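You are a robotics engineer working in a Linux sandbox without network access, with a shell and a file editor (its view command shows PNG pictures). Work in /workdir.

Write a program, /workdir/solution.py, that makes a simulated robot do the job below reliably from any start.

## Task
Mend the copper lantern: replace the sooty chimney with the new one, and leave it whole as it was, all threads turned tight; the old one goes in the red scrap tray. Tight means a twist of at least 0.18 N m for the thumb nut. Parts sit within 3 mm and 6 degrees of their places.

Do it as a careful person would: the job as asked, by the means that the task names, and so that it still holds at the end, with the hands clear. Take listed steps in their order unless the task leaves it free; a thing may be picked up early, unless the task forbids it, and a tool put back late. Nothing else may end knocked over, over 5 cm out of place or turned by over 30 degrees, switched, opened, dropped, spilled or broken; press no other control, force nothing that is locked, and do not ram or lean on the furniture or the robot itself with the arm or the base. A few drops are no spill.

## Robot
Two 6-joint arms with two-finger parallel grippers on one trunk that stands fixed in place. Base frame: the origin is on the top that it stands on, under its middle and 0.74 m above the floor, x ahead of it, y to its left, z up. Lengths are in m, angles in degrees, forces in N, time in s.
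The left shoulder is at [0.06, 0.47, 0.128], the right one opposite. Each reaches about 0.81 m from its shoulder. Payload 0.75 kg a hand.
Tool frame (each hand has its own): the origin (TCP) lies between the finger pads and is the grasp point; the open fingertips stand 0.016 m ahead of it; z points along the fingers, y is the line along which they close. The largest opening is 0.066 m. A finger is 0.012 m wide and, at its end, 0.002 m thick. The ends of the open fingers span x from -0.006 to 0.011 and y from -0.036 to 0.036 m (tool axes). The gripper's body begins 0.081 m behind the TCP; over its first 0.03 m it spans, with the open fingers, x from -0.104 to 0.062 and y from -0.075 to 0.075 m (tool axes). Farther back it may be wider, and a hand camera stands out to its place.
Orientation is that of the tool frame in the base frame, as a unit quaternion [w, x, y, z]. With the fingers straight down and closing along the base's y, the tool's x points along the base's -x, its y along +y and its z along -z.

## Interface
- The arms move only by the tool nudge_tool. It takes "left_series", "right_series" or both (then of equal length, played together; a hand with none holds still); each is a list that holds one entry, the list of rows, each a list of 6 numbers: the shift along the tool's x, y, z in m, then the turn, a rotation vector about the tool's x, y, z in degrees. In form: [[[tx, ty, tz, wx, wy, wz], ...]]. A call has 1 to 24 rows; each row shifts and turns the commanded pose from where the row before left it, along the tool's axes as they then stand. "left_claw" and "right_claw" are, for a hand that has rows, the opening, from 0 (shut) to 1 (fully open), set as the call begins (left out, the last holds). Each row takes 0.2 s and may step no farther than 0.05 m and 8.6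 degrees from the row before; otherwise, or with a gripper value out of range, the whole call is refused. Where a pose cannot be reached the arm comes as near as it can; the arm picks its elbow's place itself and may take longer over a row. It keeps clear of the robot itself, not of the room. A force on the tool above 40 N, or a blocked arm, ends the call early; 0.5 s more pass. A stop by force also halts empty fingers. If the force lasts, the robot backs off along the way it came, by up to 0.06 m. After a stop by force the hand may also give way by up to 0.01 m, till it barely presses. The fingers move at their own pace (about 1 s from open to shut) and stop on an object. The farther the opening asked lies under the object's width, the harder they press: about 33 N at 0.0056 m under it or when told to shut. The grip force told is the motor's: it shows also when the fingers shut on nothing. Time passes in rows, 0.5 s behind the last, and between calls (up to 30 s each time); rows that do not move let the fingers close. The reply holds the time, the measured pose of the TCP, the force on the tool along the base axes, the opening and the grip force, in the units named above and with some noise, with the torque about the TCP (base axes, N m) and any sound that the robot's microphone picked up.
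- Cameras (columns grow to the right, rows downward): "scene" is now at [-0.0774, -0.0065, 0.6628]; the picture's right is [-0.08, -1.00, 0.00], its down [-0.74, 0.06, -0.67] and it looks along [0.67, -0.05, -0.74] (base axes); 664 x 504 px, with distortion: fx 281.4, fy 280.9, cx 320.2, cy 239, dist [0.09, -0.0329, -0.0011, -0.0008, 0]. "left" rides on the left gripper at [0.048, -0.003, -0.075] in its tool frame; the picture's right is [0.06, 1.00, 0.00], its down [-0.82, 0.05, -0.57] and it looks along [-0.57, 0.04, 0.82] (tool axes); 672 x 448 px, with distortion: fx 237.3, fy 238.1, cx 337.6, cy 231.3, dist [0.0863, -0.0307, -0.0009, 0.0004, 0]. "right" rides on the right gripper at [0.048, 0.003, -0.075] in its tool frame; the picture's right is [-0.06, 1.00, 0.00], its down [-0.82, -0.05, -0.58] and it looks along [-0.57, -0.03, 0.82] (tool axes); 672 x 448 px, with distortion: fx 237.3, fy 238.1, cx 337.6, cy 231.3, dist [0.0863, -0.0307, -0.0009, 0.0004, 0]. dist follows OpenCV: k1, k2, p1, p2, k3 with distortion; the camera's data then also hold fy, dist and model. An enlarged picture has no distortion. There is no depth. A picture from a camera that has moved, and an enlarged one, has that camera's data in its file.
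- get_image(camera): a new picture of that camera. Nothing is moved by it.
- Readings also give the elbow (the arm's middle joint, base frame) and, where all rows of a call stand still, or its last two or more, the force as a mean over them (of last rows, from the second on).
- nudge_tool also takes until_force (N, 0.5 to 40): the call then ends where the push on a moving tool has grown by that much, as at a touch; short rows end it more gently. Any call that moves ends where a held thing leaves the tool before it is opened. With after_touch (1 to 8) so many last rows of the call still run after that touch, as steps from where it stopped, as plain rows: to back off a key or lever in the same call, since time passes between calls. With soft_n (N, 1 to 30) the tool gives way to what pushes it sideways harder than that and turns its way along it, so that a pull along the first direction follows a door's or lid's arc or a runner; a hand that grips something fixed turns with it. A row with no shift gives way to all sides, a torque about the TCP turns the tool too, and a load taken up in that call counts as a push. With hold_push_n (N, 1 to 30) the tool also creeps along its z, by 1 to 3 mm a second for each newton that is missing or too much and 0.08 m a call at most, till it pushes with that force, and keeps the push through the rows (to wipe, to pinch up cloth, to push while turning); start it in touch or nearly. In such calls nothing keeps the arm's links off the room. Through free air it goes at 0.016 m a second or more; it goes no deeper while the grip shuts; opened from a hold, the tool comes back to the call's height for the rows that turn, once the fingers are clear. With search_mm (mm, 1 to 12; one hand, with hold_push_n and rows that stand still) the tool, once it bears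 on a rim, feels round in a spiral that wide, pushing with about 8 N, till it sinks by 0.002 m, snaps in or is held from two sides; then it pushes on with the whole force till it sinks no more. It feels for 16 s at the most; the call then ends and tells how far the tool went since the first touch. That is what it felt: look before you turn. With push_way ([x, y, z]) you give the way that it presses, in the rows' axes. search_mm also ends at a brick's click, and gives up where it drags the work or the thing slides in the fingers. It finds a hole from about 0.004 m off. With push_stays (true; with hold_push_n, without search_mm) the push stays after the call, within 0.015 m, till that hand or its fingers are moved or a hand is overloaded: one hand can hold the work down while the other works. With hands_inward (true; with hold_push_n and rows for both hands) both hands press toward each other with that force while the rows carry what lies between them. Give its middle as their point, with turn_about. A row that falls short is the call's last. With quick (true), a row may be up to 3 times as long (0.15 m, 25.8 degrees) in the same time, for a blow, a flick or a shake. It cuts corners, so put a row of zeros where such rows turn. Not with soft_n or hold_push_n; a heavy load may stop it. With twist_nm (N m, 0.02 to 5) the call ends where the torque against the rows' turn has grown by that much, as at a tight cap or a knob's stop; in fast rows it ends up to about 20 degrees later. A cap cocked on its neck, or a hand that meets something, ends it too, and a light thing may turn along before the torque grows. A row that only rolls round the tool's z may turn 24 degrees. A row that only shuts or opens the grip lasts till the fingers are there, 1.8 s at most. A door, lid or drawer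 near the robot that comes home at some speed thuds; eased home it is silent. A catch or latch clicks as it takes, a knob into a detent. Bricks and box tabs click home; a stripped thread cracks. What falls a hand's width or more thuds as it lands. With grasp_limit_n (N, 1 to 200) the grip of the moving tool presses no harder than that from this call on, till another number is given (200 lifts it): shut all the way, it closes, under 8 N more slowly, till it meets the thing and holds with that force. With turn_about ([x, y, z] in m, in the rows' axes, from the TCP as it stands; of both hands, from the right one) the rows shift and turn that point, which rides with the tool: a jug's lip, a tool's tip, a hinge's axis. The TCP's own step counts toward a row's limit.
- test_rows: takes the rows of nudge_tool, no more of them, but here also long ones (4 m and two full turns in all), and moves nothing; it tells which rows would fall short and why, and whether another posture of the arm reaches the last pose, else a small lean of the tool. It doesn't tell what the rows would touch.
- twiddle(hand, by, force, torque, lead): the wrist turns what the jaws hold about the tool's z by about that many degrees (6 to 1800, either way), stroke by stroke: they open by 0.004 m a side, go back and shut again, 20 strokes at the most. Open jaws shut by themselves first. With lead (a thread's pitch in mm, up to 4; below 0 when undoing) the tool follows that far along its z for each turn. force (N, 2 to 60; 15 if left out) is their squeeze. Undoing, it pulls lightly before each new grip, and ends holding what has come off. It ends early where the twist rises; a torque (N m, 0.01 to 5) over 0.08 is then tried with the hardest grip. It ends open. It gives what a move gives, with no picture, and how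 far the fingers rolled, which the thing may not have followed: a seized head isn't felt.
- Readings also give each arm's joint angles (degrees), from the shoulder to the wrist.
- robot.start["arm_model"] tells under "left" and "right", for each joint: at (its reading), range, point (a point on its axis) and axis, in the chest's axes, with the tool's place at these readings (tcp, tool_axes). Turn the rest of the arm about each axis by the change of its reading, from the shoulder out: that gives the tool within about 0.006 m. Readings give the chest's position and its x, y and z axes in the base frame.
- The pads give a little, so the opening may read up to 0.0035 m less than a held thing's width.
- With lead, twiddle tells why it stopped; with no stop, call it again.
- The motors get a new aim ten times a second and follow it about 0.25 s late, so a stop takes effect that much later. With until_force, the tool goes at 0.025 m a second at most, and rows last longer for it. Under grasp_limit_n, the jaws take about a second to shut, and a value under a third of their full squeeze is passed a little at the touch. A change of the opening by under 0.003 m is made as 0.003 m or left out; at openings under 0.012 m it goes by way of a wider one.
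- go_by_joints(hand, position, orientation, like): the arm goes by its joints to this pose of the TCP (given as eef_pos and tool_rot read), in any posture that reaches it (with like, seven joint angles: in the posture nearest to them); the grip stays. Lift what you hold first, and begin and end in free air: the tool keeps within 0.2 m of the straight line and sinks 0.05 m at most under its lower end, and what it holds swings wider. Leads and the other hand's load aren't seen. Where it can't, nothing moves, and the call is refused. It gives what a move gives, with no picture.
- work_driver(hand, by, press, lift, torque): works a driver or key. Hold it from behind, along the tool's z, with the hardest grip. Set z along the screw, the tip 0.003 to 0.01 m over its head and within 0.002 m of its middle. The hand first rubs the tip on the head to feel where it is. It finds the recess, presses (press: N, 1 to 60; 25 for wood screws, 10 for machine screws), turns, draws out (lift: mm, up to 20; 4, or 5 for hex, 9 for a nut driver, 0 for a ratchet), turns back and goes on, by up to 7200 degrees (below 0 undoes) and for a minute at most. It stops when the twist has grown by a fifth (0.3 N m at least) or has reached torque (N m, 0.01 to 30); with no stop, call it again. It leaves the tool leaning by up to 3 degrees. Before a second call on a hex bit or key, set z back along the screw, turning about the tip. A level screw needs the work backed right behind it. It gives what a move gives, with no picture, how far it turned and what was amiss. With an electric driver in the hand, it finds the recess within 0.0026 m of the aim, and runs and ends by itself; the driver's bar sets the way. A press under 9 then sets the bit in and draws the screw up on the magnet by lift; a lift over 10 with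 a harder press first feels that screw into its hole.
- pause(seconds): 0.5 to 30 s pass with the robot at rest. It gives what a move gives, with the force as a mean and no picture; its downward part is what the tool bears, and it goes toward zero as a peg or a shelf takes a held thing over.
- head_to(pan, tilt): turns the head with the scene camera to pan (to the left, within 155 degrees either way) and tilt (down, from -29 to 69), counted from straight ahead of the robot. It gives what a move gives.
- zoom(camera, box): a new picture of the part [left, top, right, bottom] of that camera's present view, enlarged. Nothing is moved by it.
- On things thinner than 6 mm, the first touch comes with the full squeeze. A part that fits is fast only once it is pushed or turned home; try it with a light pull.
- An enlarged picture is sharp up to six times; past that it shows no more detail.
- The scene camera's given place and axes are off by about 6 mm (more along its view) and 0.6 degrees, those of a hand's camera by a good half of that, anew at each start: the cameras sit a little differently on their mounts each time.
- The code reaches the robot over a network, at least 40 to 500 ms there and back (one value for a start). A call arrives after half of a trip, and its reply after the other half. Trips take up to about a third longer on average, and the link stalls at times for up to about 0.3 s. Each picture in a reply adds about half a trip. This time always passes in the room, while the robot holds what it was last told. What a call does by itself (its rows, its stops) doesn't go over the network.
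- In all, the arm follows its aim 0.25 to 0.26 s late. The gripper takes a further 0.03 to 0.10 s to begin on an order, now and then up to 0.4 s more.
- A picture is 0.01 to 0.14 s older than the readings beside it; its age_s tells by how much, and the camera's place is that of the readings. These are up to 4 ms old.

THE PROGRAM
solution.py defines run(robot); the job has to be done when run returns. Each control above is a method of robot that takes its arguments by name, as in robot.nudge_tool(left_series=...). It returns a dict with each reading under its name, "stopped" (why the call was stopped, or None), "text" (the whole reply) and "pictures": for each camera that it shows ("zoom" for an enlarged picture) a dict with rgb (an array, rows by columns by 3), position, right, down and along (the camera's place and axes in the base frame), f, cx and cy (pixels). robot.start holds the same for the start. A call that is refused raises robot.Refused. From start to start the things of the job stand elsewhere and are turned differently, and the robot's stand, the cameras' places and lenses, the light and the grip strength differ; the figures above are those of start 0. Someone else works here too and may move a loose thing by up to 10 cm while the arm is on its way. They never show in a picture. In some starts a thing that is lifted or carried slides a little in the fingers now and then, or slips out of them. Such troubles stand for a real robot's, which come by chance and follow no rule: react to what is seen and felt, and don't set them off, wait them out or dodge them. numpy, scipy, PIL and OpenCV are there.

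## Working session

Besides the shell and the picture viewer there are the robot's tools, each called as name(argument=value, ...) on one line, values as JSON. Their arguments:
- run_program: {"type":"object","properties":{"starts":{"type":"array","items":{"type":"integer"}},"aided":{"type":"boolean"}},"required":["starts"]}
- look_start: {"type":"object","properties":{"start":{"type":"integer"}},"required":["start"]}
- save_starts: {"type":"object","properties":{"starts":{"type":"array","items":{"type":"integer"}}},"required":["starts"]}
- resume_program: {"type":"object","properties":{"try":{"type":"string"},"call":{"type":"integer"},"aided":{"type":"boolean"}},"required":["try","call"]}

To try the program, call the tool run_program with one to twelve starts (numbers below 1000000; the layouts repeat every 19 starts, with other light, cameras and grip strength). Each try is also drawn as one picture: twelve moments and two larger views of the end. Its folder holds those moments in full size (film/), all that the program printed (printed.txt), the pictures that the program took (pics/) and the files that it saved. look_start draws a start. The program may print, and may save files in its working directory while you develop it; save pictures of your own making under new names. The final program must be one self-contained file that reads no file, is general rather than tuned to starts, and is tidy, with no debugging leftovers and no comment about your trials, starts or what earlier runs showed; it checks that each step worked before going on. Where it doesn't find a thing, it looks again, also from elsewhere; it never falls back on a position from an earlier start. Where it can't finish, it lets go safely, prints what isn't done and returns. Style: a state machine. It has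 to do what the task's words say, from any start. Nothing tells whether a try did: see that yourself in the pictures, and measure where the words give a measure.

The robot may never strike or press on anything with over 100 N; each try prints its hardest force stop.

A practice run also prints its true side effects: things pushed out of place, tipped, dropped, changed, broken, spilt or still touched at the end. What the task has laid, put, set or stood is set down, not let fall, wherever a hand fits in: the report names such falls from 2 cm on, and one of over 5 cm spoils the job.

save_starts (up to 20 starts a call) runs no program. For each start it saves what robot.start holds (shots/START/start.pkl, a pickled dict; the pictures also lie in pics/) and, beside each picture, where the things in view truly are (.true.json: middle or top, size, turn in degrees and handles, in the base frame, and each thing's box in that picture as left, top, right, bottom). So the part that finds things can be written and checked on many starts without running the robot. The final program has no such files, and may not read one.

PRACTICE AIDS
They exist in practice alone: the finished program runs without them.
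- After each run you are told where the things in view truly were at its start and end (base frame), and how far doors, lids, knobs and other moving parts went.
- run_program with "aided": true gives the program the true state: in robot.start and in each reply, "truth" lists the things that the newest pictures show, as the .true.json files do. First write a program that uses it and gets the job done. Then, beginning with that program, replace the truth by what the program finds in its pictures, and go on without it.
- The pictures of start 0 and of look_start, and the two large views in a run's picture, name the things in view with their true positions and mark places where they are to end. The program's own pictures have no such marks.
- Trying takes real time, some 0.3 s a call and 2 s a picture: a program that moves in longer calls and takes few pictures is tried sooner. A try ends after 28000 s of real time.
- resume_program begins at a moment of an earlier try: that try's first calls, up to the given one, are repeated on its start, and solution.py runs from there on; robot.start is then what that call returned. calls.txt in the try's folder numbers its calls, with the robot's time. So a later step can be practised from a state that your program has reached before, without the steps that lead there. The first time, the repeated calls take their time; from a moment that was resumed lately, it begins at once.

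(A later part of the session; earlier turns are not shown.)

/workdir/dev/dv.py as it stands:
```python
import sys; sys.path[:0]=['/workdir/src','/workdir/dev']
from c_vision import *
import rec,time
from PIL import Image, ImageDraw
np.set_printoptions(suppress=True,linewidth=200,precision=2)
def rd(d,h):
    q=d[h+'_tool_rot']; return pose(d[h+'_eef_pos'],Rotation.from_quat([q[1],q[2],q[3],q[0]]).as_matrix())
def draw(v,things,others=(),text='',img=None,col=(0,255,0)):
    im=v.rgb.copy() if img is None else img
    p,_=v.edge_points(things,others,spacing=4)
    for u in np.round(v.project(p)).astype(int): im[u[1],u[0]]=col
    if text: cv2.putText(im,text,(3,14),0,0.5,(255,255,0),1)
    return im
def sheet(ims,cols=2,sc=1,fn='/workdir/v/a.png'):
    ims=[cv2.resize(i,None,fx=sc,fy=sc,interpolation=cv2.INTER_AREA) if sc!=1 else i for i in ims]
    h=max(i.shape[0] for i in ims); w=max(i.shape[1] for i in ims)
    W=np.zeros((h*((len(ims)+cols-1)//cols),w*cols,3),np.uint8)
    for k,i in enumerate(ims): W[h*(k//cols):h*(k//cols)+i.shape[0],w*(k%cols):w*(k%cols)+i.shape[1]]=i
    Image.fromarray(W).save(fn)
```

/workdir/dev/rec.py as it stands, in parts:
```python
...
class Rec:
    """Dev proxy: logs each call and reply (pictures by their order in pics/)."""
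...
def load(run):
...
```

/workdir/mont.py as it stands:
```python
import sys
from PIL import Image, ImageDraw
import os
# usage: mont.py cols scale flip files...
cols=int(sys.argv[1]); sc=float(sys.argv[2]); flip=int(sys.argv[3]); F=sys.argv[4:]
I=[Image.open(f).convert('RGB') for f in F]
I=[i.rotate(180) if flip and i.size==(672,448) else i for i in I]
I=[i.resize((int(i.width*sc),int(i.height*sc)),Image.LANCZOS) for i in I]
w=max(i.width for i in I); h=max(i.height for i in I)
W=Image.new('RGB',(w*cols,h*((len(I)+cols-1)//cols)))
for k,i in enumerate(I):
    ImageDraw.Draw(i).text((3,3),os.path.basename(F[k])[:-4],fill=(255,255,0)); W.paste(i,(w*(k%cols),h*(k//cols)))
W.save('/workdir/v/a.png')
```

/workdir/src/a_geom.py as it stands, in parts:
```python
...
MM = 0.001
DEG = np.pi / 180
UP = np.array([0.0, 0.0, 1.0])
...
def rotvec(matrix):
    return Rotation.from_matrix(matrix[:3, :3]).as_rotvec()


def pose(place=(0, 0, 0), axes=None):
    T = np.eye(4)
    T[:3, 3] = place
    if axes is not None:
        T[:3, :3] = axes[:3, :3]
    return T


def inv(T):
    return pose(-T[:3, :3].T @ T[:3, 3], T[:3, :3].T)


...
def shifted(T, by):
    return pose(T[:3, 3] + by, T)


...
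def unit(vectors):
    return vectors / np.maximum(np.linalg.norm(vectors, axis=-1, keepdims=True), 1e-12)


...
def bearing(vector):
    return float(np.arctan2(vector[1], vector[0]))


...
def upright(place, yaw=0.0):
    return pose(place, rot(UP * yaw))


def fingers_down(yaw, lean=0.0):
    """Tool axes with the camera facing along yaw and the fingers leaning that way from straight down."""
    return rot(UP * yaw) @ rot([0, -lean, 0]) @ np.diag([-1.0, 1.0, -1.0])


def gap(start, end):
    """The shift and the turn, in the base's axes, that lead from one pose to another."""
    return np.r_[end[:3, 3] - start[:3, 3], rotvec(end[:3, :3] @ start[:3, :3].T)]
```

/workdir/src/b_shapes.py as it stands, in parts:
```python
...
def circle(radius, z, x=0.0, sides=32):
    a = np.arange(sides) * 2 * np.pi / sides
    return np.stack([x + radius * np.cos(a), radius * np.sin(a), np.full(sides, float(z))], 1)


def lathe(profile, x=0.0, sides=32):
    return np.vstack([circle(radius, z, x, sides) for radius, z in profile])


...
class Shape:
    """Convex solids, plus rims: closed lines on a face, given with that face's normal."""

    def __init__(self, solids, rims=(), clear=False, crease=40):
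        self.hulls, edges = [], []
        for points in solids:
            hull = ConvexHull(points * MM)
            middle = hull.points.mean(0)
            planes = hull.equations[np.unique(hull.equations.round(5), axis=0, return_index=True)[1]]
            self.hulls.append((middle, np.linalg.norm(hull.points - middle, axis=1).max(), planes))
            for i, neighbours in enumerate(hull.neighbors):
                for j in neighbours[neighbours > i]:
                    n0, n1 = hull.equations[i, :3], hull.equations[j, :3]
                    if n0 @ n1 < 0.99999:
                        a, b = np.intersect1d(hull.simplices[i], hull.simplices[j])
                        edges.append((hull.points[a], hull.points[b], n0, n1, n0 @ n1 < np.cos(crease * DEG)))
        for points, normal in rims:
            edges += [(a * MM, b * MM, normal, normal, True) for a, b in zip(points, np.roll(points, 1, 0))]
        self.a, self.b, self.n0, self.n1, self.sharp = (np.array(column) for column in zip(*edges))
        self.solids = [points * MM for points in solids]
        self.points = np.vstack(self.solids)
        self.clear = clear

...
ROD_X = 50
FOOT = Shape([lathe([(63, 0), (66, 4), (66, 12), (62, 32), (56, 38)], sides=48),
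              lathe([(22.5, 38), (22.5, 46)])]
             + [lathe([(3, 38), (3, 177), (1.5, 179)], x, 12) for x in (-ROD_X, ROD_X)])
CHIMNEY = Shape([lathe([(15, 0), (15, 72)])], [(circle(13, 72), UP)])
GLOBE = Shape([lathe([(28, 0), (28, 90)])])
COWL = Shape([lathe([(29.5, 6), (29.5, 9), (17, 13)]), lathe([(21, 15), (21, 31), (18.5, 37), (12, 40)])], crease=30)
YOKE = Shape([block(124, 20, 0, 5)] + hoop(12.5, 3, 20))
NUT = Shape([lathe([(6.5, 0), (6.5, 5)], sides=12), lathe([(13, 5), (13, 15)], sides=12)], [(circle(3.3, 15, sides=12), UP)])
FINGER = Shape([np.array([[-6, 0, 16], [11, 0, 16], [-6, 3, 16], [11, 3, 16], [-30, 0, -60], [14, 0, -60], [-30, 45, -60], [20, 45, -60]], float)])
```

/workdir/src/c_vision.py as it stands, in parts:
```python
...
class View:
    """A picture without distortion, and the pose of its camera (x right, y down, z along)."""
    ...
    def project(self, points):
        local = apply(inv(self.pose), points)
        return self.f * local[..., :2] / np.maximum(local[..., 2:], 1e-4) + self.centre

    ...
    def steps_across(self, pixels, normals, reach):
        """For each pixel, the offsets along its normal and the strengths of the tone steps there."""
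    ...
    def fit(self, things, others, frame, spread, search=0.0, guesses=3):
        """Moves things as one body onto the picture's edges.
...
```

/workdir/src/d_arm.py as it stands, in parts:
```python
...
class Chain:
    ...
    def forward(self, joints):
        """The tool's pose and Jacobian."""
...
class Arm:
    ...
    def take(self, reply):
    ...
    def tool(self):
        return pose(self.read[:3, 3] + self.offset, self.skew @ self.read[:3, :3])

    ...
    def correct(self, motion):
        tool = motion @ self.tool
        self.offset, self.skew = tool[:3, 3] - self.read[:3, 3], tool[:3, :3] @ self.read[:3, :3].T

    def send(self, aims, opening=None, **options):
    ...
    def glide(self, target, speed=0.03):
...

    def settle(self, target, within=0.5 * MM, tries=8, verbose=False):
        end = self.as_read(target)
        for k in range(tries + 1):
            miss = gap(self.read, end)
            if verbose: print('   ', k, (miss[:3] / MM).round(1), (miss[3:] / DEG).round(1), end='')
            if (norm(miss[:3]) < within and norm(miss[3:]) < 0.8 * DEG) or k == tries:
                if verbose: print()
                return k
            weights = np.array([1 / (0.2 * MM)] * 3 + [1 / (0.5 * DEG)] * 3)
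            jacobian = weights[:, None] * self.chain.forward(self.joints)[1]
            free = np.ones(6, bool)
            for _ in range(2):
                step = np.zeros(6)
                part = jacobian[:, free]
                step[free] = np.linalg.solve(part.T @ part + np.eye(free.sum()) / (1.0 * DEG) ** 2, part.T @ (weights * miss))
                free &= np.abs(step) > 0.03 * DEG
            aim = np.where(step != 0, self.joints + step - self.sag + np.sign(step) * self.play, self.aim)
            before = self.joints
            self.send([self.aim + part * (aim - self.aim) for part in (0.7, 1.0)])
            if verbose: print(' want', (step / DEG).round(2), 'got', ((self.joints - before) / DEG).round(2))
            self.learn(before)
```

```bash
cd /workdir; grep . $(ls -d runs/* | tail -1)/printed.txt | tr -s ' ' | head -70
```

```text
 0 [-0.4 -0.2 -0.2] [0.4 0. 0.3] want [-0.07 -0.16 0.29 0.22 -0.2 -0.28] got [-0.02 0.03 -0.05 0.19 0.25 -0.4 ]
 1 [ 0.4 -0.1 -0.2] [ 0.4 -0.3 -0.1]
sag [ 0.1 0.83 -0.07 -0.58 0.46 0.26] play [0.31 0.55 0.33 0.11 0. 0.22]
 0 [-0.4 -1.6 -0.1] [ 0. 0. -0.1] want [-0.12 -0.22 0.35 0.03 0. 0. ] got [-0.12 -0.26 0.35 0.03 -0.1 -0.1 ]
 1 [-0.2 -0.2 -0.4] [ 0. 0. -0.1] want [0. 0. 0.08 0. 0. 0.09] got [-0.06 -0.03 0.11 0.07 -0.03 0. ]
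 2 [-0.2 0.2 -0.1] [-0. -0. -0.]
sag [ 0.16 0.95 -0.31 -0.61 0.55 0.22] play [0.34 0.61 0.46 0.12 0.05 0.24]
 0 [-0.9 1.1 -0. ] [ 0.2 -0.1 -0. ] want [ 0.15 -0.05 0.09 0.06 -0.14 0.15] got [ 0.31 -0.01 0.11 0. -0.19 0.2 ]
 1 [ 0.7 -1. 0.5] [ 0.1 -0. -0.1] want [-0.14 -0.07 0.03 0. 0. 0. ] got [ 0.01 -0.02 0.02 -0.09 0.03 -0. ]
 2 [ 0.7 -0.7 0.5] [ 0.2 -0. -0.2] want [-0.16 -0.06 0. 0.1 -0.03 0. ] got [-0.36 -0.06 0.01 0.42 -0.1 -0. ]
 3 [-0.6 0.3 -0. ] [-0.2 -0.2 0.2] want [ 0.15 0. 0.02 -0.2 0. -0.04] got [ 0.01 -0.12 0.21 -0.3 -0.18 -0.2 ]
 4 [-1.1 1.1 0.1] [-0.1 0.1 -0. ] want [ 0.17 0. -0.02 0.04 0.03 0.14] got [ 0.16 0.02 -0.04 -0.02 0.04 0.1 ]
 5 [-0.2 0.1 0.1] [-0. 0.1 -0.1]
sag [ 0.07 1. -0.31 -0.6 0.51 0.07] play [0.37 0.58 0.36 0.07 0. 0.25]
 0 [-0.7 -0.4 0.4] [-0.1 0.1 -0. ] want [ 0. -0.07 0.03 0.06 0.16 0. ] got [ 0.01 -0.16 0.2 0. -0.07 -0. ]
 1 [-0.2 0. 0.2] [-0.1 0.1 -0. ]
sag [ 0.07 0.99 -0.23 -0.65 0.31 0.05] play [0.37 0.57 0.32 0.09 0.06 0.25]
 0 [ 0.1 -0.2 -0.7] [-0.1 0.1 -0. ] want [0. 0.09 0. 0. 0. 0. ] got [ 0.12 -0.04 0.24 0.01 -0.1 0.1 ]
 1 [ 1.2 -0.6 0.2] [-0. 0. -0.] want [-0.15 0.06 -0.11 0. 0. -0.09] got [-0.1 0.17 -0.14 0.1 0.38 -0.2 ]
 2 [1.3 0.2 0.9] [ 0.2 -0.3 -0.1] want [-0.06 0. -0.16 -0.08 -0.16 0.07] got [-0.23 0.01 -0.04 -0.11 -0.24 -0.1 ]
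 3 [-1. 1.1 0.7] [ 0.1 -0.1 -0. ] want [ 0.17 -0.05 -0.05 0.04 0. 0.14] got [ 0.2 0. -0.08 -0.06 0.12 0.3 ]
 4 [0.1 0.3 0.3] [ 0.2 -0.1 0.1]
sag [ 0.1 0.97 -0.1 -0.7 0.47 0. ] play [0.29 0.57 0.29 0.12 0.02 0.23]
 0 [-0.5 -1.1 -1.4] [-0.4 -0.1 0.1] want [ 0.05 -0.06 0.36 -0.34 0. -0.11] got [ 0.01 0.02 0.21 -0.4 -0.3 -0.2 ]
 1 [-1.6 -0.3 -0.2] [-0.1 0.1 -0. ] want [ 0.06 -0.16 0.29 0. 0.16 0.06] got [-0. -0.31 0.63 -0.1 0.14 0.1 ]
 2 [0.3 1.4 0.4] [ 0.2 -0.2 0.1] want [ 0.08 0.03 -0.13 0.06 -0.17 0. ] got [ 0.04 0.01 -0.12 0.12 -0.12 -0. ]
 3 [ 0.1 0.3 -0.2] [-0. -0.1 0. ]
sag [-0.03 1.11 -0.51 -0.42 0.62 0.04] play [0.33 0.55 0.24 0.11 0.02 0.2 ]
 0 [-0.4 1.2 -0.6] [-0.1 0.1 -0.1] want [ 0.13 0.11 -0.09 0. 0. 0.2 ] got [ 0.05 0.07 -0.1 0.02 0.02 -0. ]
 1 [-0.3 0.6 -0.5] [-0.1 0.1 -0.2] want [ 0.07 0.09 -0.07 0. 0.05 0.19] got [ 0.28 0.76 -1.15 -0.31 0.81 0.3 ]
 2 [-0.2 -1.2 0.6] [ 0.4 -0.1 -0.1] want [-0.17 -0.23 0.29 0.19 -0.06 0. ] got [-0. 0.04 -0.07 0.2 0.17 -0. ]
 3 [ 0.5 -1.5 0.6] [ 0.3 -0.3 -0.1] want [-0.18 -0.22 0.27 0.03 -0.15 0. ] got [-0.09 -0.04 0.04 0. -0.09 -0. ]
 4 [-0.1 -0.9 0.5] [ 0.2 -0.2 -0.1] want [-0.09 -0.21 0.28 0.03 -0.11 0. ] got [-0.11 -0.28 0.35 -0. -0.27 0. ]
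 5 [-0.5 0.1 -0.3] [ 0.1 -0.1 0.1] want [ 0. -0.07 0.19 0.1 -0.07 -0.04] got [-0.01 -0.01 0. -0. 0.01 0. ]
 6 [-0.5 0.2 -0.4] [ 0.1 -0.1 0.1] want [ 0. -0.06 0.19 0.13 -0.08 -0.04] got [-0.01 -0.01 0.03 0.13 0.14 -0. ]
 7 [ 0.2 0.2 -0.3] [ 0.1 -0.3 0.1]
sag [ 0.08 1.49 -1.22 -0.6 1.04 -0.08] play [0.39 0.59 0.28 0.09 0. 0.31]
 0 [-0.4 0.3 0.4] [-0. 0. 0.1] want [ 0.05 -0.05 0. 0. 0.04 -0.07] got [ 0. -0.3 0.56 0. -0.54 0. ]
 1 [-0.5 0.2 0.5] [-0.2 0.3 0.1] want [ 0.05 0.04 -0.18 0. 0.24 -0.07] got [ 0.09 0.04 -0.1 -0. 0.24 -0.3 ]
 2 [ 0.4 -0.2 0.5] [-0.1 0.1 -0.2] want [-0.04 0.06 -0.19 0. 0.1 0.17] got [ 0.02 -0.02 -0.24 -0.09 0.17 0.3 ]
 3 [ 0.3 -0.1 -0.9] [-0.1 0.2 0. ] want [-0.05 0.15 -0.08 0.06 0.05 -0.06] got [-0.09 0.03 -0.05 0.1 0.03 -0. ]
 4 [-0. 0.3 -0.9] [-0.1 0.2 0.1] want [ 0.03 0.14 -0.06 0. 0.05 -0.07] got [ 0.09 -0.01 0.01 -0. -0.09 0. ]
 5 [ 0.2 -0.5 -1. ] [-0.2 0.3 0. ] want [-0.06 0.13 -0.04 0. 0.11 -0.07] got [-0.06 0.61 -0.71 0.11 0.88 -0.3 ]
 6 [0.6 0. 1. ] [ 0.2 -0.5 -0.2] want [ 0. -0.13 0.05 -0.09 -0.22 0.17] got [-0.05 0.01 0.01 -0.02 -0.49 0.2 ]
 7 [-1.1 -0.5 1.1] [-0.1 -0.1 0. ] want [ 0.05 -0.22 0.19 -0.08 0.14 0. ] got [-0.01 -0.21 0.07 -0. -0.12 0.1 ]
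 8 [-1.2 -0.4 -0.5] [-0.2 0.2 0.1]
sag [ 0.03 1.5 -1.22 -0.52 0.78 -0.09] play [0.42 0.53 0.04 0.13 0. 0.23]
 0 [ 0.2 0.2 -1. ] [-0.2 0.2 0.1] want [ 0. 0.17 -0.11 0.01 0.05 -0.1 ] got [ 0.05 -0.01 0.04 -0.02 0.15 0. ]
 1 [ 1. 0.2 -0.8] [-0.1 0. 0.1] want [-0.04 0.2 -0.18 0. -0.07 -0.09] got [-0.16 0.01 0.01 0.12 -0.09 -0.1 ]
 2 [ 0.2 0.9 -0.7] [-0.2 0. 0.1] want [ 0.11 0.18 -0.17 -0.11 0. 0. ] got [ 0.16 0.29 -0.1 -0.22 0.3 0. ]
 3 [1. 0.6 1.5] [ 0.3 -0.3 -0. ] want [ 0. 0. -0.27 -0.02 -0.12 0. ] got [ 0.04 0.02 -0.16 -0.08 -0.08 -0. ]
 4 [0.4 0.1 0.8] [ 0.2 -0. -0. ] want [-0.06 0. -0.14 0.12 -0.01 0. ] got [ 0. -0.05 0.26 0.1 -0.8 -0.1 ]
 5 [-1.1 -1.3 1.6] [-0.2 0.4 -0.1] want [-0.07 -0.16 -0.03 0.05 0.46 0.07] got [-0.13 -0.12 -0.01 0.19 0.4 0. ]
 6 [-0.2 -0. 0.5] [-0.2 0.1 -0. ] want [ 0.04 0. -0.09 -0.09 0.13 0.07] got [ 0.03 -0.08 0.04 -0.09 0.03 0.1 ]
 7 [-0. 0.2 -0. ] [-0.1 0.2 0. ]
sag [-0.01 1.25 -0.44 -0.51 0.4 -0.03] play [0.39 0.52 0.04 0.09 0.04 0.24]
 0 [-0.9 -0.4 -2.2] [-0.3 0.4 -0. ] want [0. 0.11 0.22 0. 0.15 0.02] got [ 0.04 0.01 0.02 -0.18 0.41 -0. ]
 1 [ 0.2 0.6 -1.9] [ 0.1 0.1 -0. ] want [ 0. 0.17 0.07 0.12 -0.15 0.05] got [ 0.02 0. 0.02 0.01 -0.08 -0. ]
 2 [ 0.1 0.3 -1.8] [ 0.1 0.2 -0.1] want [ 0. 0.15 0.08 0.06 -0.09 0.06] got [ 0.07 0.25 -0.02 0.09 0.15 0.2 ]
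 3 [ 0.8 -0.4 0.3] [ 0.2 -0.2 0. ] want [-0.08 -0.04 0. 0. -0.15 -0.11] got [-0.13 -0.03 0.07 0.09 -0.01 -0.1 ]
 4 [0.5 0.4 0.5] [ 0.1 -0.3 0.1] want [ 0. 0. -0.08 0.02 -0.13 -0.05] got [-0.02 -0.01 -0.05 0.29 -0.25 0. ]
 5 [ 0.1 -0.8 0.1] [-0.3 -0.2 0. ] want [ 0. -0.06 0.09 -0.21 0. -0.06] got [-0.04 -0.02 0.02 -0.38 -0.06 -0. ]
 6 [-0.9 0.5 0.1] [0. 0.1 0.1] want [ 0.08 -0.05 0.07 0.04 0.05 -0.04] got [ 0.02 -0.08 0.28 0.21 -0.13 -0.3 ]
 7 [-0.1 -0.1 0.8] [-0.1 -0.1 -0.2] want [ 0.04 -0.05 -0.06 -0.12 0.06 0.19] got [ 0.09 -0.05 0.05 -0.04 -0.02 0.1 ]
 8 [ 0.4 -0.6 0.6] [-0.1 -0.1 -0.2]
sag [-0.07 1.14 -0.56 -0.46 0.42 -0.12] play [0.4 0.55 0.17 0.02 0.02 0.22]
```

```bash
cd /workdir; python3 - <<'E'
s=open('src/d_arm.py').read()
s=s.replace("def settle(self, target, within=0.5 * MM, tries=8, verbose=False):","def settle(self, target, within=0.5 * MM, tries=8, verbose=False, dither=0):")
s=s.replace("self.send([self.aim + part * (aim - self.aim) for part in (0.7, 1.0)])","self.send([self.aim + 0.7 * (aim - self.aim) + [0, 0, 0, 0, 0, dither * DEG * (-1 if step[5] > 0 else 1)], aim])")
open('src/d_arm.py','w').write(s)
E
cat > solution.py <<'E'
import sys; sys.path[:0]=['/workdir/src','/workdir/dev']
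from d_arm import *
from rec import Rec
np.set_printoptions(suppress=True,linewidth=200,precision=2)
def run(robot):
    robot=Rec(robot); sys.stdout=open('dbg.txt','w',buffering=1)
    L=Arm(robot,'left'); A=Arm(robot,'right')
    rng=np.random.default_rng(0)
    A.glide(pose([0.35,-0.3,0.25],fingers_down(40*DEG)))
    A.glide(pose([0.45,-0.16,0.20],fingers_down(60*DEG)))
    for d in (0,1.5,4):
        E=[]
        for i in range(16):
            aim=A.aim+np.radians([1,1,1,1,1,1])*(0.15 if i>1 else 0.8)*(-1 if d==1.5 else 1)
            A.send([0.3*A.aim+0.7*aim+[0,0,0,0,0,d*DEG],aim]); E.append(np.r_[(A.joints-A.aim)/DEG,gap(A.chain.forward(A.aim)[0],A.read)[:3]/MM])
        E=np.array(E)[3:]; print(d,E.mean(0),E.std(0))
    for d in (0,3):
      N=[]
      for i in range(8):
        T=pose([0.47,-0.17,0.19]+rng.normal(0,0.003,3),fingers_down(60*DEG,3*DEG))
        A.glide(T); N.append(A.settle(T,dither=d))
      print(d,N)
E
cat > t.py <<'E'
import sys; sys.path.insert(0,'dev')
from dv import *
from scipy.optimize import least_squares
L,P=rec.load('runs/006_start0')
V=[View(p) for p in P[:6]]; W=[p['read']['right_grip_width']/MM for p in P[:6]]; print(W)
C=inv(rd(P[0]['read'],'right'))@V[0].pose
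for v in V: v.pose=C
# polyline: outer base, outer tip, inner top tip, inner bottom tip, inner lower(z=-5), (z=-30)
x0=np.array([15,8, 8.8,1.2, 0,-1.2, -4,0.5, -8,1.5, 15.2,1.9,0])
def poly(x,w,k):
    z=x[10]; p=np.array([[x[0],x[1],z-21],[x[2],x[3],z],[x[2],x[4],z],[x[5],x[4],z],[x[6],x[7],z-21],[x[8],x[9],z-42]])
    return ((p+[0,w/2,0])*[1,k,1]@rot([0,0,x[12]*DEG]).T+[0,x[11],0])*MM
x=x0
for wd in (8,4,2):
    M=[]
    for v,w in zip(V,W):
        for k in (1,-1):
            px=v.project(poly(x,w,k))
            for s in (0,2,3,4):
                t=np.linspace(0.1,0.9,14)[:,None]; q=px[s]+t*(px[s+1]-px[s]); n=np.tile(unit(px[s+1]-px[s])[::-1]*[1,-1],(14,1))
                off,st=v.steps_across(q,n,2*wd); lk=st**4*np.exp(-.5*(off/wd)**2); j=lk.argmax(1); ok=(st[range(14),j]>0.6)&np.all((q>5)&(q<v.size-5),1)
                M.append((v,w,k,s,(q+n*off[range(14),j][:,None])[ok]))
    def res(x):
        r=[]
        for v,w,k,s,q in M:
            px=v.project(poly(x,w,k)); r.append((q-px[s])@(unit(px[s+1]-px[s])[::-1]*[1,-1]))
        return np.concatenate(r+[0.01*(x-x0)])
    o=least_squares(res,x,loss='cauchy',f_scale=0.5); x=o.x; print(x,np.median(np.abs(o.fun)),len(o.fun))
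E
python3 t.py
```

```text
[66.0, 50.0, 35.0, 20.099999999999998, 8.200000000000001, 66.0]
[ 13.29  10.74   8.87   1.66  -0.14  -1.    -8.42   1.99 -15.97   4.15  14.95   1.95   0.08] 0.22422960774090364 685
[ 13.23  10.91   8.88   1.6   -0.14  -1.    -8.41   1.98 -16.08   4.2   14.94   1.94   0.1 ] 0.2222261457188387 681
[ 13.23  10.94   8.89   1.58  -0.14  -1.    -8.41   1.98 -16.06   4.19  14.94   1.94   0.1 ] 0.22512056433035618 681
```

run_program(starts=[0], aided=true)

```text
start 0: the program ran to its end; ended at 153 s after 148 calls; force stops 0; side effects: none; picture: runs/007_start0/film.png
truly, at the start (base frame, m): new chimney middle [0.379, 0.052, 0.046], turned -1.0 degrees; ribbed amber globe middle [0.29, -0.035, 0.093], turned 45.0 degrees; copper cowl middle [0.29, -0.035, 0.152], turned 45.0 degrees; brass yoke middle [0.29, -0.035, 0.189], turned 45.0 degrees; thumb nut middle [0.255, -0.071, 0.184], turned 45.0 degrees; thumb nut middle [0.325, 0.0, 0.184], turned 45.0 degrees; sooty chimney middle [0.29, -0.035, 0.084], turned 45.0 degrees; scrap top [0.417, 0.212, 0.014], turned 143.0 degrees; lantern foot middle [0.29, -0.035, 0.1], turned 45.0 degrees; red scrap tray middle [0.417, 0.212, 0.023], turned 143.0 degrees; grey work board middle [0.318, -0.064, 0.005], turned 45.0 degrees; lantern leaflet middle [0.328, 0.397, 0.133], turned 43.0 degrees
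truly, at the end (base frame, m): new chimney middle [0.379, 0.052, 0.046], turned -1.0 degrees; ribbed amber globe middle [0.29, -0.035, 0.093], turned 45.0 degrees; copper cowl middle [0.29, -0.035, 0.152], turned 45.0 degrees; brass yoke middle [0.29, -0.035, 0.189], turned 45.0 degrees; thumb nut middle [0.255, -0.071, 0.184], turned 45.0 degrees; thumb nut middle [0.325, 0.0, 0.184], turned 45.0 degrees; sooty chimney middle [0.29, -0.035, 0.084], turned 45.0 degrees; scrap top [0.417, 0.212, 0.014], turned 143.0 degrees; grey work board middle [0.318, -0.064, 0.005], turned 45.0 degrees; lantern foot middle [0.29, -0.035, 0.1], turned 45.0 degrees; red scrap tray middle [0.417, 0.212, 0.023], turned 143.0 degrees; lantern leaflet middle [0.328, 0.397, 0.133], turned 43.0 degrees
```

```bash
cd /workdir; cat $(ls -d runs/* | tail -1)/dbg.txt | tr -s ' '
```

```text
0 [-0.23 0.69 -1.13 -0.7 0.59 -0.06 4.41 -1.95 -0.3 ] [0.08 0.11 0.13 0.1 0.13 0.05 0.54 0.38 0.74]
1.5 [ 0.47 2.06 -0.65 -0.6 0.77 0.49 -0.32 2.27 -14.46] [0.05 0.08 0.12 0.1 0.16 0.09 0.37 0.45 0.96]
4 [-0.31 0.63 -0.88 -0.65 0.54 0.53 4.27 -2.72 -1. ] [0.05 0.15 0.14 0.07 0.25 0.1 0.54 0.4 1.11]
0 [4, 8, 3, 2, 8, 8, 8, 6]
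3 [8, 2, 7, 4, 2, 2, 8, 2]
```

```bash
cd /workdir; python3 - <<'E'
s=open('src/b_shapes.py').read()
s=s.replace('''    """Convex solids, plus rims: closed lines on a face, given with that face's normal."""

    def __init__(self, solids, rims=(), clear=False, crease=40):''','''    """Convex solids, plus lines on their faces, each given with the normal of its face."""

    def __init__(self, solids, lines=(), clear=False, crease=40):''')
s=s.replace('''        for points, normal in rims:
            edges += [(a * MM, b * MM, normal, normal, True) for a, b in zip(points, np.roll(points, 1, 0))]''','''        for points, normal in lines:
            edges += [(a * MM, b * MM, normal, normal, True) for a, b in zip(points, points[1:])]''')
s=s.replace('''        self.points = np.vstack(self.solids)''','''        self.points = np.unique(np.vstack([self.a, self.b]), axis=0)''')
s=s.replace('''def lathe(''','''def rim(radius, z, x=0.0, sides=32, facing=UP):
    points = circle(radius, z, x, sides)
    return np.vstack([points, points[:1]]), facing


def lathe(''',1)
s=s.replace("[(circle(13, 72), UP)]","[rim(13, 72)]").replace("[(circle(3.3, 15, sides=12), UP)]","[rim(3.3, 15, sides=12)]")
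s=s.replace("[(63, 0), (66, 4), (66, 12), (62, 32), (56, 38)]","[(64, 0), (64, 12), (62, 30), (56, 38)]")
s=s[:s.index("FINGER =")]+'''
FINGER_EDGE = np.array([[12.7, 10.9, -5], [8.4, 1.6, 16], [8.4, -0.15, 16], [-1.5, -0.15, 16], [-16.6, 4.2, -26]])
FINGER_BODY = [np.vstack([FINGER_EDGE, [[-1.5, 1.6, 16], [16, 3, -20], [16, 18, -20], [-28, 7, -58], [-28, 36, -58], [16, 7, -58], [16, 36, -58]]]),
               np.array([[x, y, z] for x, z in ((16, -20), (25, -28), (31, -42), (30, -66), (0, -66)) for y in (4, 36)], float)]
FINGER_EDGES = {side: Shape([], [(FINGER_EDGE * [1, side, 1], np.array([1.0, 0, 0]))]) for side in (-1, 1)}
FINGERS = {side: Shape([points * [1, side, 1] for points in FINGER_BODY]) for side in (-1, 1)}
'''
open('src/b_shapes.py','w').write(s)
E
cat > dev/exp.py <<'E'
import sys,pickle; sys.path[:0]=['/workdir/src','/workdir/dev']
from d_arm import *
from rec import Rec
from dv import draw
from PIL import Image
np.set_printoptions(suppress=True,linewidth=200,precision=2)
class X:
    def __init__(s,robot,T):
        s.robot=robot; s.L=Arm(robot,'left'); s.A=Arm(robot,'right'); s.T=T; s.k=0
        at=s.at
        s.parts=dict(foot=(FOOT,T),cowl=(COWL,at(122)),yoke=(YOKE,at(162)),far=(NUT,at(167,50)),near=(NUT,at(167,-50)))
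        s.oth=dict(globe=(GLOBE,at(38)))
    def at(s,z,x=0): return s.T@pose([x*MM,0,z*MM])
    def fingers(s,A,S=FINGERS): return [(S[k],A.tool@pose([0,k*A.width/2,0])) for k in (-1,1)]
    def calib(s,A):
        v=View(s.robot.zoom(camera=A.name,box=[200,140,470,320])['pictures']['zoom'])
        A.given=inv(A.read)@v.pose
        M,sh=v.fit(s.fingers(A,FINGER_EDGES),[],A.tool,[4*MM]*3+[0.3*DEG]*3,search=0.01)
        A.mount=inv(A.read)@inv(M)@v.pose; print('calib',sh,gap(A.given,A.mount)*np.r_[[1e3]*3,[1/DEG]*3])
    def view(s,A,box=[130,0,550,280]):
        v=View(s.robot.zoom(camera=A.name,box=box)['pictures']['zoom'])
        A.read=v.pose@inv(A.given); v.pose=A.tool@A.mount; return v
    def locate(s,A,search=0.02,sp=(6,3),extra=[]):
        v=s.view(A); th=list(s.parts.values()); ot=list(s.oth.values())+s.fingers(A)+extra
        M,sh=v.fit(th,ot,A.tool,[sp[0]*MM]*3+[sp[1]*DEG]*3,search=search)
        A.correct(inv(M)); v.pose=A.tool@A.mount
        print('locate',s.k,round(sh,2),A.offset/MM,rotvec(A.skew)/DEG,'tool',A.tool[:3,3]/MM)
        s.save(v,th,list(s.oth.values())+s.fingers(A)); return v
    def save(s,v,th,ot):
        Image.fromarray(draw(v,th,ot)).save(f'o{s.k:02d}.png'); s.k+=1
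    def show(s,A,tag=''):
        r=A.reply; n=A.name
        print(tag,'#',s.robot.n,'t',r['time'],'tool',(A.tool[:3,3]/MM).round(1),'lag',((A.joints-A.aim)/DEG).round(1),'F',A.force,r[n+'_wrist_torque'],'w',round(A.width/MM,1),r[n+'_gripper_force'],r['stopped'] or '',[l for l in r['text'].split('\n') if not l.startswith(('left_','right_','time','chest','head','right joints','left joints'))])
    def scene(s,box=[265,243,383,333]): s.robot.zoom(camera='scene',box=box)
    def keep(s,name):
        r=s.robot; s.robot=s.A.robot=s.L.robot=None; s.n=r.n
        pickle.dump(s,open(name+'.st','wb')); s.robot=s.A.robot=s.L.robot=r; print('KEEP',name,r.n)
def begin(robot,state=None,xy=(0.2899,-0.0354)):
    robot=Rec(robot); sys.stdout=open('dbg.txt','w',buffering=1)
    if state:
        s=pickle.load(open('/workdir/runs/'+state+'.st','rb')); s.robot=s.A.robot=s.L.robot=robot; robot.n=s.n; return s
    return X(robot,upright([*xy,0.01],45*DEG))
E
cat > last.sh <<'E'
#!/bin/bash
d=$(ls -d /workdir/runs/* | tail -1); echo $d; cat $d/dbg.txt | tr -s ' ' | sed 's/\[ /[/g'
E
chmod +x last.sh
cat > solution.py <<'E'
import sys; sys.path[:0]=['/workdir/dev']
from exp import *
def run(robot):
    s=begin(robot); A=s.A; L=s.L; robot=s.robot
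    s.calib(A)
    L.glide(pose([0.25,0.40,0.36],fingers_down(0)))
    y=90*DEG
    A.glide(pose([0.255,-0.071,0.25],fingers_down(y))); s.locate(A)
    N=s.at(167,-50)[:3,3]
    T=pose(N+[0,0,0.04],fingers_down(y)); A.glide(T); A.send([A.aim]*2,opening=40*MM); s.locate(A); A.settle(T,1*MM,3)
    T=pose(N+[0,0,0.020],fingers_down(y)); A.glide(T,0.01); s.locate(A); A.settle(T,0.8*MM,5); s.show(A,'at nut')
    s.scene(); s.keep('atnut')
    A.send([A.aim]*3,opening=0,grasp_limit_n=20); s.show(A,'shut'); s.locate(A); s.scene()
    for i in range(3):
        A.take(robot.twiddle(hand='right',by=-360,force=20,torque=0.6,lead=-1.5)); s.show(A,'tw'); s.scene(); s.view(A)
E
```

```text
(no output)
```

run_program(starts=[0], aided=true)

```text
start 0: the program ran to its end; ended at 232 s after 23 calls; force stops 0; side effects: none; picture: runs/008_start0/film.png
truly, at the start (base frame, m): new chimney middle [0.379, 0.052, 0.046], turned -1.0 degrees; ribbed amber globe middle [0.29, -0.035, 0.093], turned 45.0 degrees; copper cowl middle [0.29, -0.035, 0.152], turned 45.0 degrees; brass yoke middle [0.29, -0.035, 0.189], turned 45.0 degrees; thumb nut middle [0.255, -0.071, 0.184], turned 45.0 degrees; thumb nut middle [0.325, 0.0, 0.184], turned 45.0 degrees; sooty chimney middle [0.29, -0.035, 0.084], turned 45.0 degrees; scrap top [0.417, 0.212, 0.014], turned 143.0 degrees; lantern foot middle [0.29, -0.035, 0.1], turned 45.0 degrees; red scrap tray middle [0.417, 0.212, 0.023], turned 143.0 degrees; grey work board middle [0.318, -0.064, 0.005], turned 45.0 degrees; lantern leaflet middle [0.328, 0.397, 0.133], turned 43.0 degrees
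truly, at the end (base frame, m): new chimney middle [0.379, 0.052, 0.046], turned 0.0 degrees; ribbed amber globe middle [0.289, -0.036, 0.093], turned 46.0 degrees; copper cowl middle [0.289, -0.036, 0.152], turned 46.0 degrees; brass yoke middle [0.289, -0.036, 0.189], turned 46.0 degrees; thumb nut middle [0.254, -0.072, 0.185], turned -27.0 degrees; thumb nut middle [0.323, 0.0, 0.184], turned 46.0 degrees; sooty chimney middle [0.289, -0.036, 0.084], turned 46.0 degrees; scrap top [0.417, 0.212, 0.014], turned 143.0 degrees; lantern foot middle [0.289, -0.036, 0.1], turned 46.0 degrees; grey work board middle [0.318, -0.064, 0.005], turned 45.0 degrees; lantern leaflet middle [0.328, 0.397, 0.133], turned 43.0 degrees; red scrap tray middle [0.417, 0.212, 0.023], turned 143.0 degrees
```

```bash
cd /workdir; ./last.sh; d=$(ls -d runs/* | tail -1); python3 mont.py 3 0.6 0 $d/o03.png $(ls $d/pics/*.png | tail -7| sed -n '1p;2p;4p;6p;7p')
```

```text
/workdir/runs/008_start0
calib 0.9955462555509489 [-0.61 -1.44 0.99 0.23 0.05 0.14]
locate 0 0.7 [-3.98 1.12 -0.49] [1.64 1.85 0.98] tool [251.61 -73.13 247.29]
locate 1 0.71 [-3.86 1.22 -0.49] [1.67 1.98 0.26] tool [255.55 -70.3 217.31]
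locate 2 0.73 [-3.76 1.23 -0.14] [1.86 2.08 -0.35] tool [254.95 -71.25 196.62]
at nut # 10 t 13.1 tool [254.9 -71.2 196.6] lag [0.4 1.7 -0.7 -0.6 0.6 0.5] F [3.1 7.1 1.2] [-0.1, 0.08, -0.06] w 40.1 0.0 []
KEEP atnut 11
shut # 12 t 15.5 tool [254.6 -71.4 196.3] lag [0.5 1.4 -0.1 -0.6 0.2 0.4] F [-0.4 1. -1.2] [0.06, -0.16, -0.08] w 24.5 18.2 []
locate 3 0.75 [-3.63 1.48 -0.13] [1.87 2.04 -0.34] tool [254.51 -71.67 196.32]
tw # 15 t 86.1 tool [254.3 -70.4 195. ] lag [0.9 2. -0.8 -1.3 0.9 -149.4] F [-1.1 -2.6 -0.9] [0.06, 0.01, 0.02] w 66.0 0.1 ['fingers rolled: -132.0', 'strokes: 4']
tw # 18 t 166.8 tool [253.9 -71.4 191.7] lag [1. 2.2 -0.5 -1.5 0.9 -149.5] F [0.3 2.3 1.6] [-0.09, -0.06, -0.01] w 66.0 0.0 ['fingers rolled: -161.0', 'strokes: 4']
tw # 21 t 231.6 tool [253. -72.6 190.9] lag [1.3 2.3 -0.3 -2.2 1.3 -149.5] F [1.5 2.7 0.7] [0.09, -0.06, -0.1] w 66.0 0.2 ['fingers rolled: -3.0', 'strokes: 3']
```

View /workdir/v/a.png

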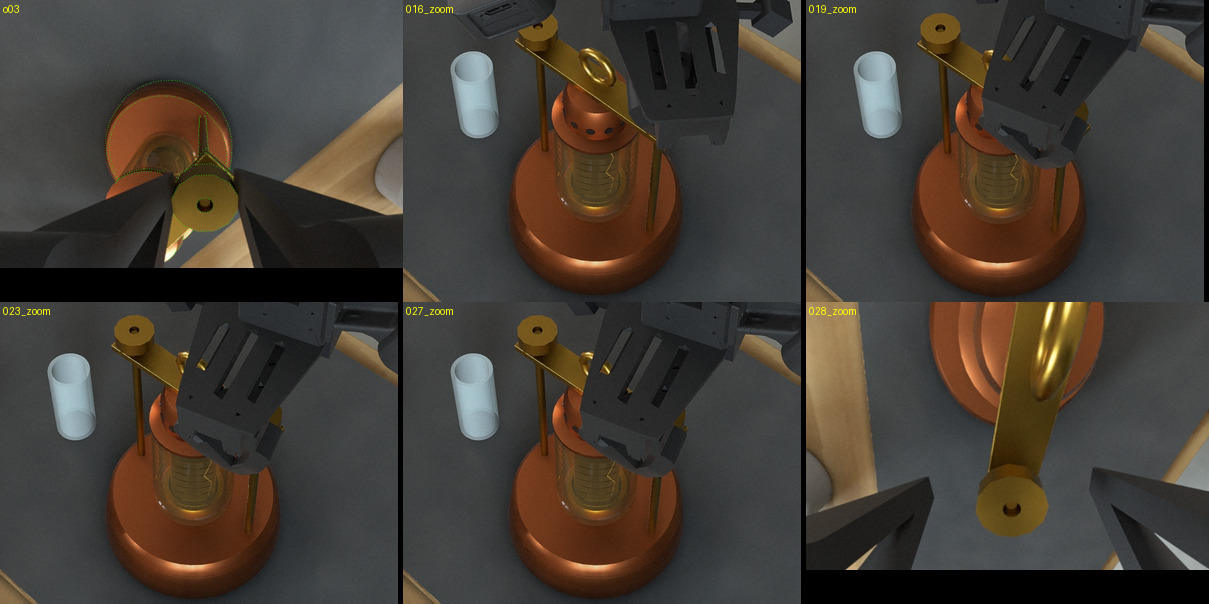

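```bash
cd /workdir; cat >> dev/exp.py <<'E'
def roll(A,by,rate=20,**kw):
    n=int(np.ceil(abs(by)/rate)); a=A.aim.copy()
    A.send([a+[0,0,0,0,0,by*DEG*(i+1)/n] for i in range(n)],**kw)
def relax(A,**kw):
    A.send([A.joints-A.sag]*2,**kw)
def fitpart(s,A,v,name,sp=(1,1,3,0.5,0.5,20),search=0):
    sh,T=s.parts[name]; ot=[p for k,p in s.parts.items() if k!=name]+list(s.oth.values())+s.fingers(A)
    R=[]
    for a in ((0,10,20) if sh is NUT or len(sh.points)==len(NUT.points) else (0,)):
        T1=T@upright([0,0,0],a*DEG)
        M,share=v.fit([(sh,T1)],ot,T1,np.array(sp)*[MM,MM,MM,DEG,DEG,DEG],search=search); R.append((share,M@T1))
    share,T=max(R,key=lambda r:r[0]); s.parts[name]=(sh,T)
    print('  part',name,round(share,2),(inv(s.T)@T)[:3,3]/MM,'axis',T[:3,2][:2]/DEG,'yaw',round(bearing(T[:3,0])/DEG,1))
    return T
E
cat > solution.py <<'E'
import sys; sys.path[:0]=['/workdir/dev']
from exp import *
def run(robot):
    s=begin(robot,'008_start0/atnut'); A=s.A; L=s.L; robot=s.robot
    N=s.at(167,-50)[:3,3]
    roll(A,150); y=-60*DEG
    for i in range(7):
        T=pose(N+[0,0,0.0215],fingers_down(y)); A.settle(T,0.9*MM,4); s.show(A,'at')
        relax(A,opening=0,grasp_limit_n=40 if i==0 else 15); s.show(A,'shut')
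        roll(A,-300); s.show(A,'rolled')
        A.send([A.aim],opening=38*MM)
        nut=s.parts.pop('near'); v=s.locate(A,search=0.005,sp=(3,1),extra=[nut]); s.parts['near']=nut; N=fitpart(s,A,v,'near')[:3,3]
        roll(A,300,24); s.keep(f'k{i}')
E
```

```text
(no output)
```

resume_program(try="008_start0", call=11)

```text
start 0: the program ran to its end; ended at 89 s after 43 calls; force stops 0; side effects: none; picture: runs/009_start0/film.png
truly, at the start (base frame, m): new chimney middle [0.379, 0.052, 0.046], turned -1.0 degrees; ribbed amber globe middle [0.29, -0.035, 0.093], turned 45.0 degrees; copper cowl middle [0.29, -0.035, 0.152], turned 45.0 degrees; brass yoke middle [0.29, -0.035, 0.189], turned 45.0 degrees; thumb nut middle [0.255, -0.071, 0.184], turned 45.0 degrees; thumb nut middle [0.325, 0.0, 0.184], turned 45.0 degrees; sooty chimney middle [0.29, -0.035, 0.084], turned 45.0 degrees; scrap top [0.417, 0.212, 0.014], turned 143.0 degrees; lantern foot middle [0.29, -0.035, 0.1], turned 45.0 degrees; red scrap tray middle [0.417, 0.212, 0.023], turned 143.0 degrees; grey work board middle [0.318, -0.064, 0.005], turned 45.0 degrees; lantern leaflet middle [0.328, 0.397, 0.133], turned 43.0 degrees
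truly, at the end (base frame, m): new chimney middle [0.379, 0.052, 0.046], turned 0.0 degrees; ribbed amber globe middle [0.29, -0.035, 0.093], turned 45.0 degrees; copper cowl middle [0.29, -0.035, 0.152], turned 45.0 degrees; brass yoke middle [0.29, -0.035, 0.189], turned 45.0 degrees; thumb nut middle [0.255, -0.071, 0.19], turned -17.0 degrees; thumb nut middle [0.325, 0.0, 0.184], turned 45.0 degrees; sooty chimney middle [0.29, -0.035, 0.084], turned 45.0 degrees; scrap top [0.417, 0.212, 0.014], turned 143.0 degrees; lantern foot middle [0.29, -0.035, 0.1], turned 45.0 degrees; grey work board middle [0.318, -0.064, 0.005], turned 45.0 degrees; lantern leaflet middle [0.328, 0.397, 0.133], turned 43.0 degrees; red scrap tray middle [0.417, 0.212, 0.023], turned 143.0 degrees
```

```bash
cd /workdir; ./last.sh
```

```text
/workdir/runs/009_start0
at # 14 t 17.9 tool [253.9 -71.1 198.2] lag [0.5 0.4 0.5 -0.9 0.2 0. ] F [-2.9 -7.5 -2.4] [0.05, -0.06, 0.09] w 40.1 0.1 []
shut # 15 t 18.8 tool [254.7 -70.7 198.2] lag [0.1 1. -0. -0.8 0.2 0.3] F [1.4 0.9 0. ] [0.03, -0.09, 0.0] w 24.1 33.3 []
rolled # 16 t 22.4 tool [254.4 -70.7 198.8] lag [0.2 0.9 -0. -0.8 0.2 1.5] F [0.3 -0.4 -0.4] [0.28, 0.18, -0.12] w 24.1 32.3 []
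locate 3 0.67 [-4.37 0.56 1.02] [1.88 1.07 1.05] tool [254.05 -71.53 200.08]
 part near 0.91 [-50.41 -0.23 167.86] axis [-0.17 -0.03] yaw 74.6
KEEP k0 19
at # 20 t 28.2 tool [254. -71.5 199.5] lag [0.5 0.2 0.7 -0.8 -0. -0.2] F [-4. -6.9 -3.2] [0.01, -0.01, 0.07] w 38.1 0.0 []
shut # 21 t 29.2 tool [254.4 -71.4 199.8] lag [0.2 0.9 0.1 -0.7 0.2 0.2] F [-0.5 -1.2 0.3] [0.04, 0.09, -0.01] w 25.2 8.9 []
rolled # 22 t 33.0 tool [253.7 -71.2 200.2] lag [0.2 0.9 0. -0.7 0.3 0.8] F [-2. 0.1 -0.1] [-0.06, -0.01, -0.09] w 24.5 15.7 []
locate 4 0.68 [-4.81 0.09 0.32] [2.12 0.97 1.02] tool [253.96 -72.02 199.62]
 part near 0.92 [-50.9 -0.33 167.94] axis [-0.33 -0.12] yaw 75.0
KEEP k1 25
at # 26 t 38.8 tool [253.8 -71.7 200.2] lag [0.6 0.1 0.7 -0.9 0. -0.1] F [-4.8 -6.5 -2.7] [0.1, 0.0, 0.07] w 38.4 0.0 []
shut # 27 t 39.8 tool [253.9 -71.5 200.3] lag [0.2 0.8 0.1 -0.7 0.2 0.2] F [-1.2 -2. 1. ] [0.01, -0.06, 0.01] w 24.8 7.9 []
rolled # 28 t 43.4 tool [253.6 -71.6 200.9] lag [0.3 0.8 0. -0.8 0.3 0.9] F [0.7 1.7 1.8] [-0.12, -0.02, -0.09] w 24.5 12.9 []
locate 5 0.68 [-4.77 0.05 0.49] [2.07 1.01 0.97] tool [254.18 -71.65 200.82]
 part near 0.91 [-50.88 -0.33 168.73] axis [-0.35 -0.14] yaw 73.9
KEEP k2 31
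at # 32 t 49.3 tool [253.9 -71.1 200.6] lag [0.6 0.1 0.7 -0.8 -0.1 -0.1] F [-3.3 -7.5 -2.8] [0.11, 0.03, 0.09] w 37.7 0.1 []
shut # 33 t 50.3 tool [253.7 -71.2 200.8] lag [0.2 0.9 0. -0.7 0.4 0.2] F [-1. -1.1 0. ] [0.02, -0.1, 0.01] w 24.8 10.4 []
rolled # 34 t 53.9 tool [253.9 -71.4 201.3] lag [0.2 0.8 0. -0.8 0.4 1.2] F [-0.2 1.9 1.7] [-0.17, -0.05, -0.1] w 24.5 12.8 []
locate 6 0.66 [-4.74 -0.34 -0.51] [2.04 1.16 0.89] tool [254.28 -71.43 200.29]
 part near 0.93 [-51.15 -0.36 168.92] axis [-0.37 -0.1 ] yaw 103.4
KEEP k3 37
at # 37 t 58.8 tool [254. -71.1 200. ] lag [0.2 0.8 0. -0.7 0.2 -0.4] F [-0.6 -1.6 -1.2] [0.03, -0.1, 0.06] w 37.7 0.1 []
shut # 38 t 59.8 tool [253.6 -71.2 200. ] lag [0.3 0.8 0.1 -0.7 0.3 0.5] F [-1.5 -0.9 1. ] [0.01, -0.12, -0.01] w 24.8 10.4 []
rolled # 39 t 63.4 tool [254.1 -71.4 200.5] lag [0.2 0.8 0.1 -0.8 0.3 1.2] F [-1.6 -1.1 -0.4] [-0.19, -0.03, -0.09] w 24.5 12.6 []
locate 7 0.66 [-4.72 -0.13 -0.2 ] [2.04 1.14 0.91] tool [254.57 -71.07 201.19]
 part near 0.92 [-50.92 -0.33 170.06] axis [-0.34 -0.04] yaw 103.1
KEEP k4 42
at # 43 t 69.2 tool [254.1 -71.8 201.4] lag [0.2 0.1 0.8 -0.9 -0.1 0.1] F [-3.8 -6.6 -2.9] [0.1, -0.02, 0.11] w 37.7 0.1 []
shut # 44 t 70.1 tool [254.3 -71.9 201.7] lag [0.2 0.9 -0. -0.8 0.4 0.4] F [-1. -0.6 0.4] [0.05, -0.08, 0.0] w 25.2 10.6 []
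rolled # 45 t 73.7 tool [253.6 -71.8 201.9] lag [0.4 0.9 -0.1 -0.9 0.5 1.2] F [0.4 2.2 3.4] [-0.22, -0.03, -0.1] w 24.5 16.1 []
locate 8 0.67 [-4.95 -0.35 0.42] [2.18 0.9 1.01] tool [253.93 -71.8 202.62]
 part near 0.92 [-51.26 -0.34 171.17] axis [-0.44 -0.23] yaw 103.8
KEEP k5 48
at # 49 t 79.5 tool [253.5 -71.4 202.6] lag [0.6 0.2 0.7 -0.7 -0.1 0.2] F [-3.8 -7.5 -3.5] [0.08, -0.03, 0.06] w 38.4 0.0 []
shut # 50 t 80.5 tool [253.4 -71.2 202. ] lag [0.3 1.1 -0.1 -0.7 0.4 0.4] F [-1. -0.7 0.6] [0.07, -0.09, -0.01] w 25.2 7.4 []
rolled # 51 t 84.1 tool [253.9 -71.3 202.3] lag [0.3 1. -0.1 -1. 0.4 1.2] F [-2.2 -1.1 -0.1] [-0.1, -0.15, -0.1] w 24.5 12.4 []
locate 9 0.67 [-4.54 0.01 0.53] [2.11 0.99 1.04] tool [254.55 -71.07 202.55]
 part near 0.92 [-50.82 -0.33 172.32] axis [-0.46 -0.2 ] yaw 103.0
KEEP k6 54
```

```bash
cd /workdir; cat > solution.py <<'E'
import sys; sys.path[:0]=['/workdir/dev']
from exp import *
def run(robot):
    s=begin(robot,'009_start0/k6'); A=s.A; L=s.L; robot=s.robot
    N=s.parts['near'][1][:3,3]; y=-60*DEG
    for i in range(7,18):
        T=pose(N+[0,0,0.0215],fingers_down(y)); A.settle(T,0.9*MM,4)
        relax(A,opening=0,grasp_limit_n=20)
        roll(A,-300); z=A.tool[2,3]
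        A.glide(shifted(A.tool,[0,0,6*MM])); s.show(A,f'pull {i} {(A.tool[2,3]-z)/MM:.1f}')
        if A.tool[2,3]-z>3.5*MM:
            A.glide(shifted(A.tool,[0,0,10*MM])); s.show(A,'up'); s.view(A); s.keep('free')
            A.glide(shifted(A.tool,[0,0,10*MM])); s.show(A,'up'); s.view(A,[260,100,440,240]); roll(A,200); s.view(A,[260,100,440,240])
            A.glide(shifted(A.tool,[0,-0.1,0])); s.scene([295,243,355,288])
            break
        relax(A,opening=38*MM)
        nut=s.parts.pop('near'); v=s.locate(A,search=0.005,sp=(3,1),extra=[nut]); s.parts['near']=nut; N=fitpart(s,A,v,'near')[:3,3]
        roll(A,300,24); s.keep(f'k{i}')
E
tail -2 runs/009_start0/calls.txt
```

```text
53 85.1 s zoom
54 88.8 s nudge_tool
```

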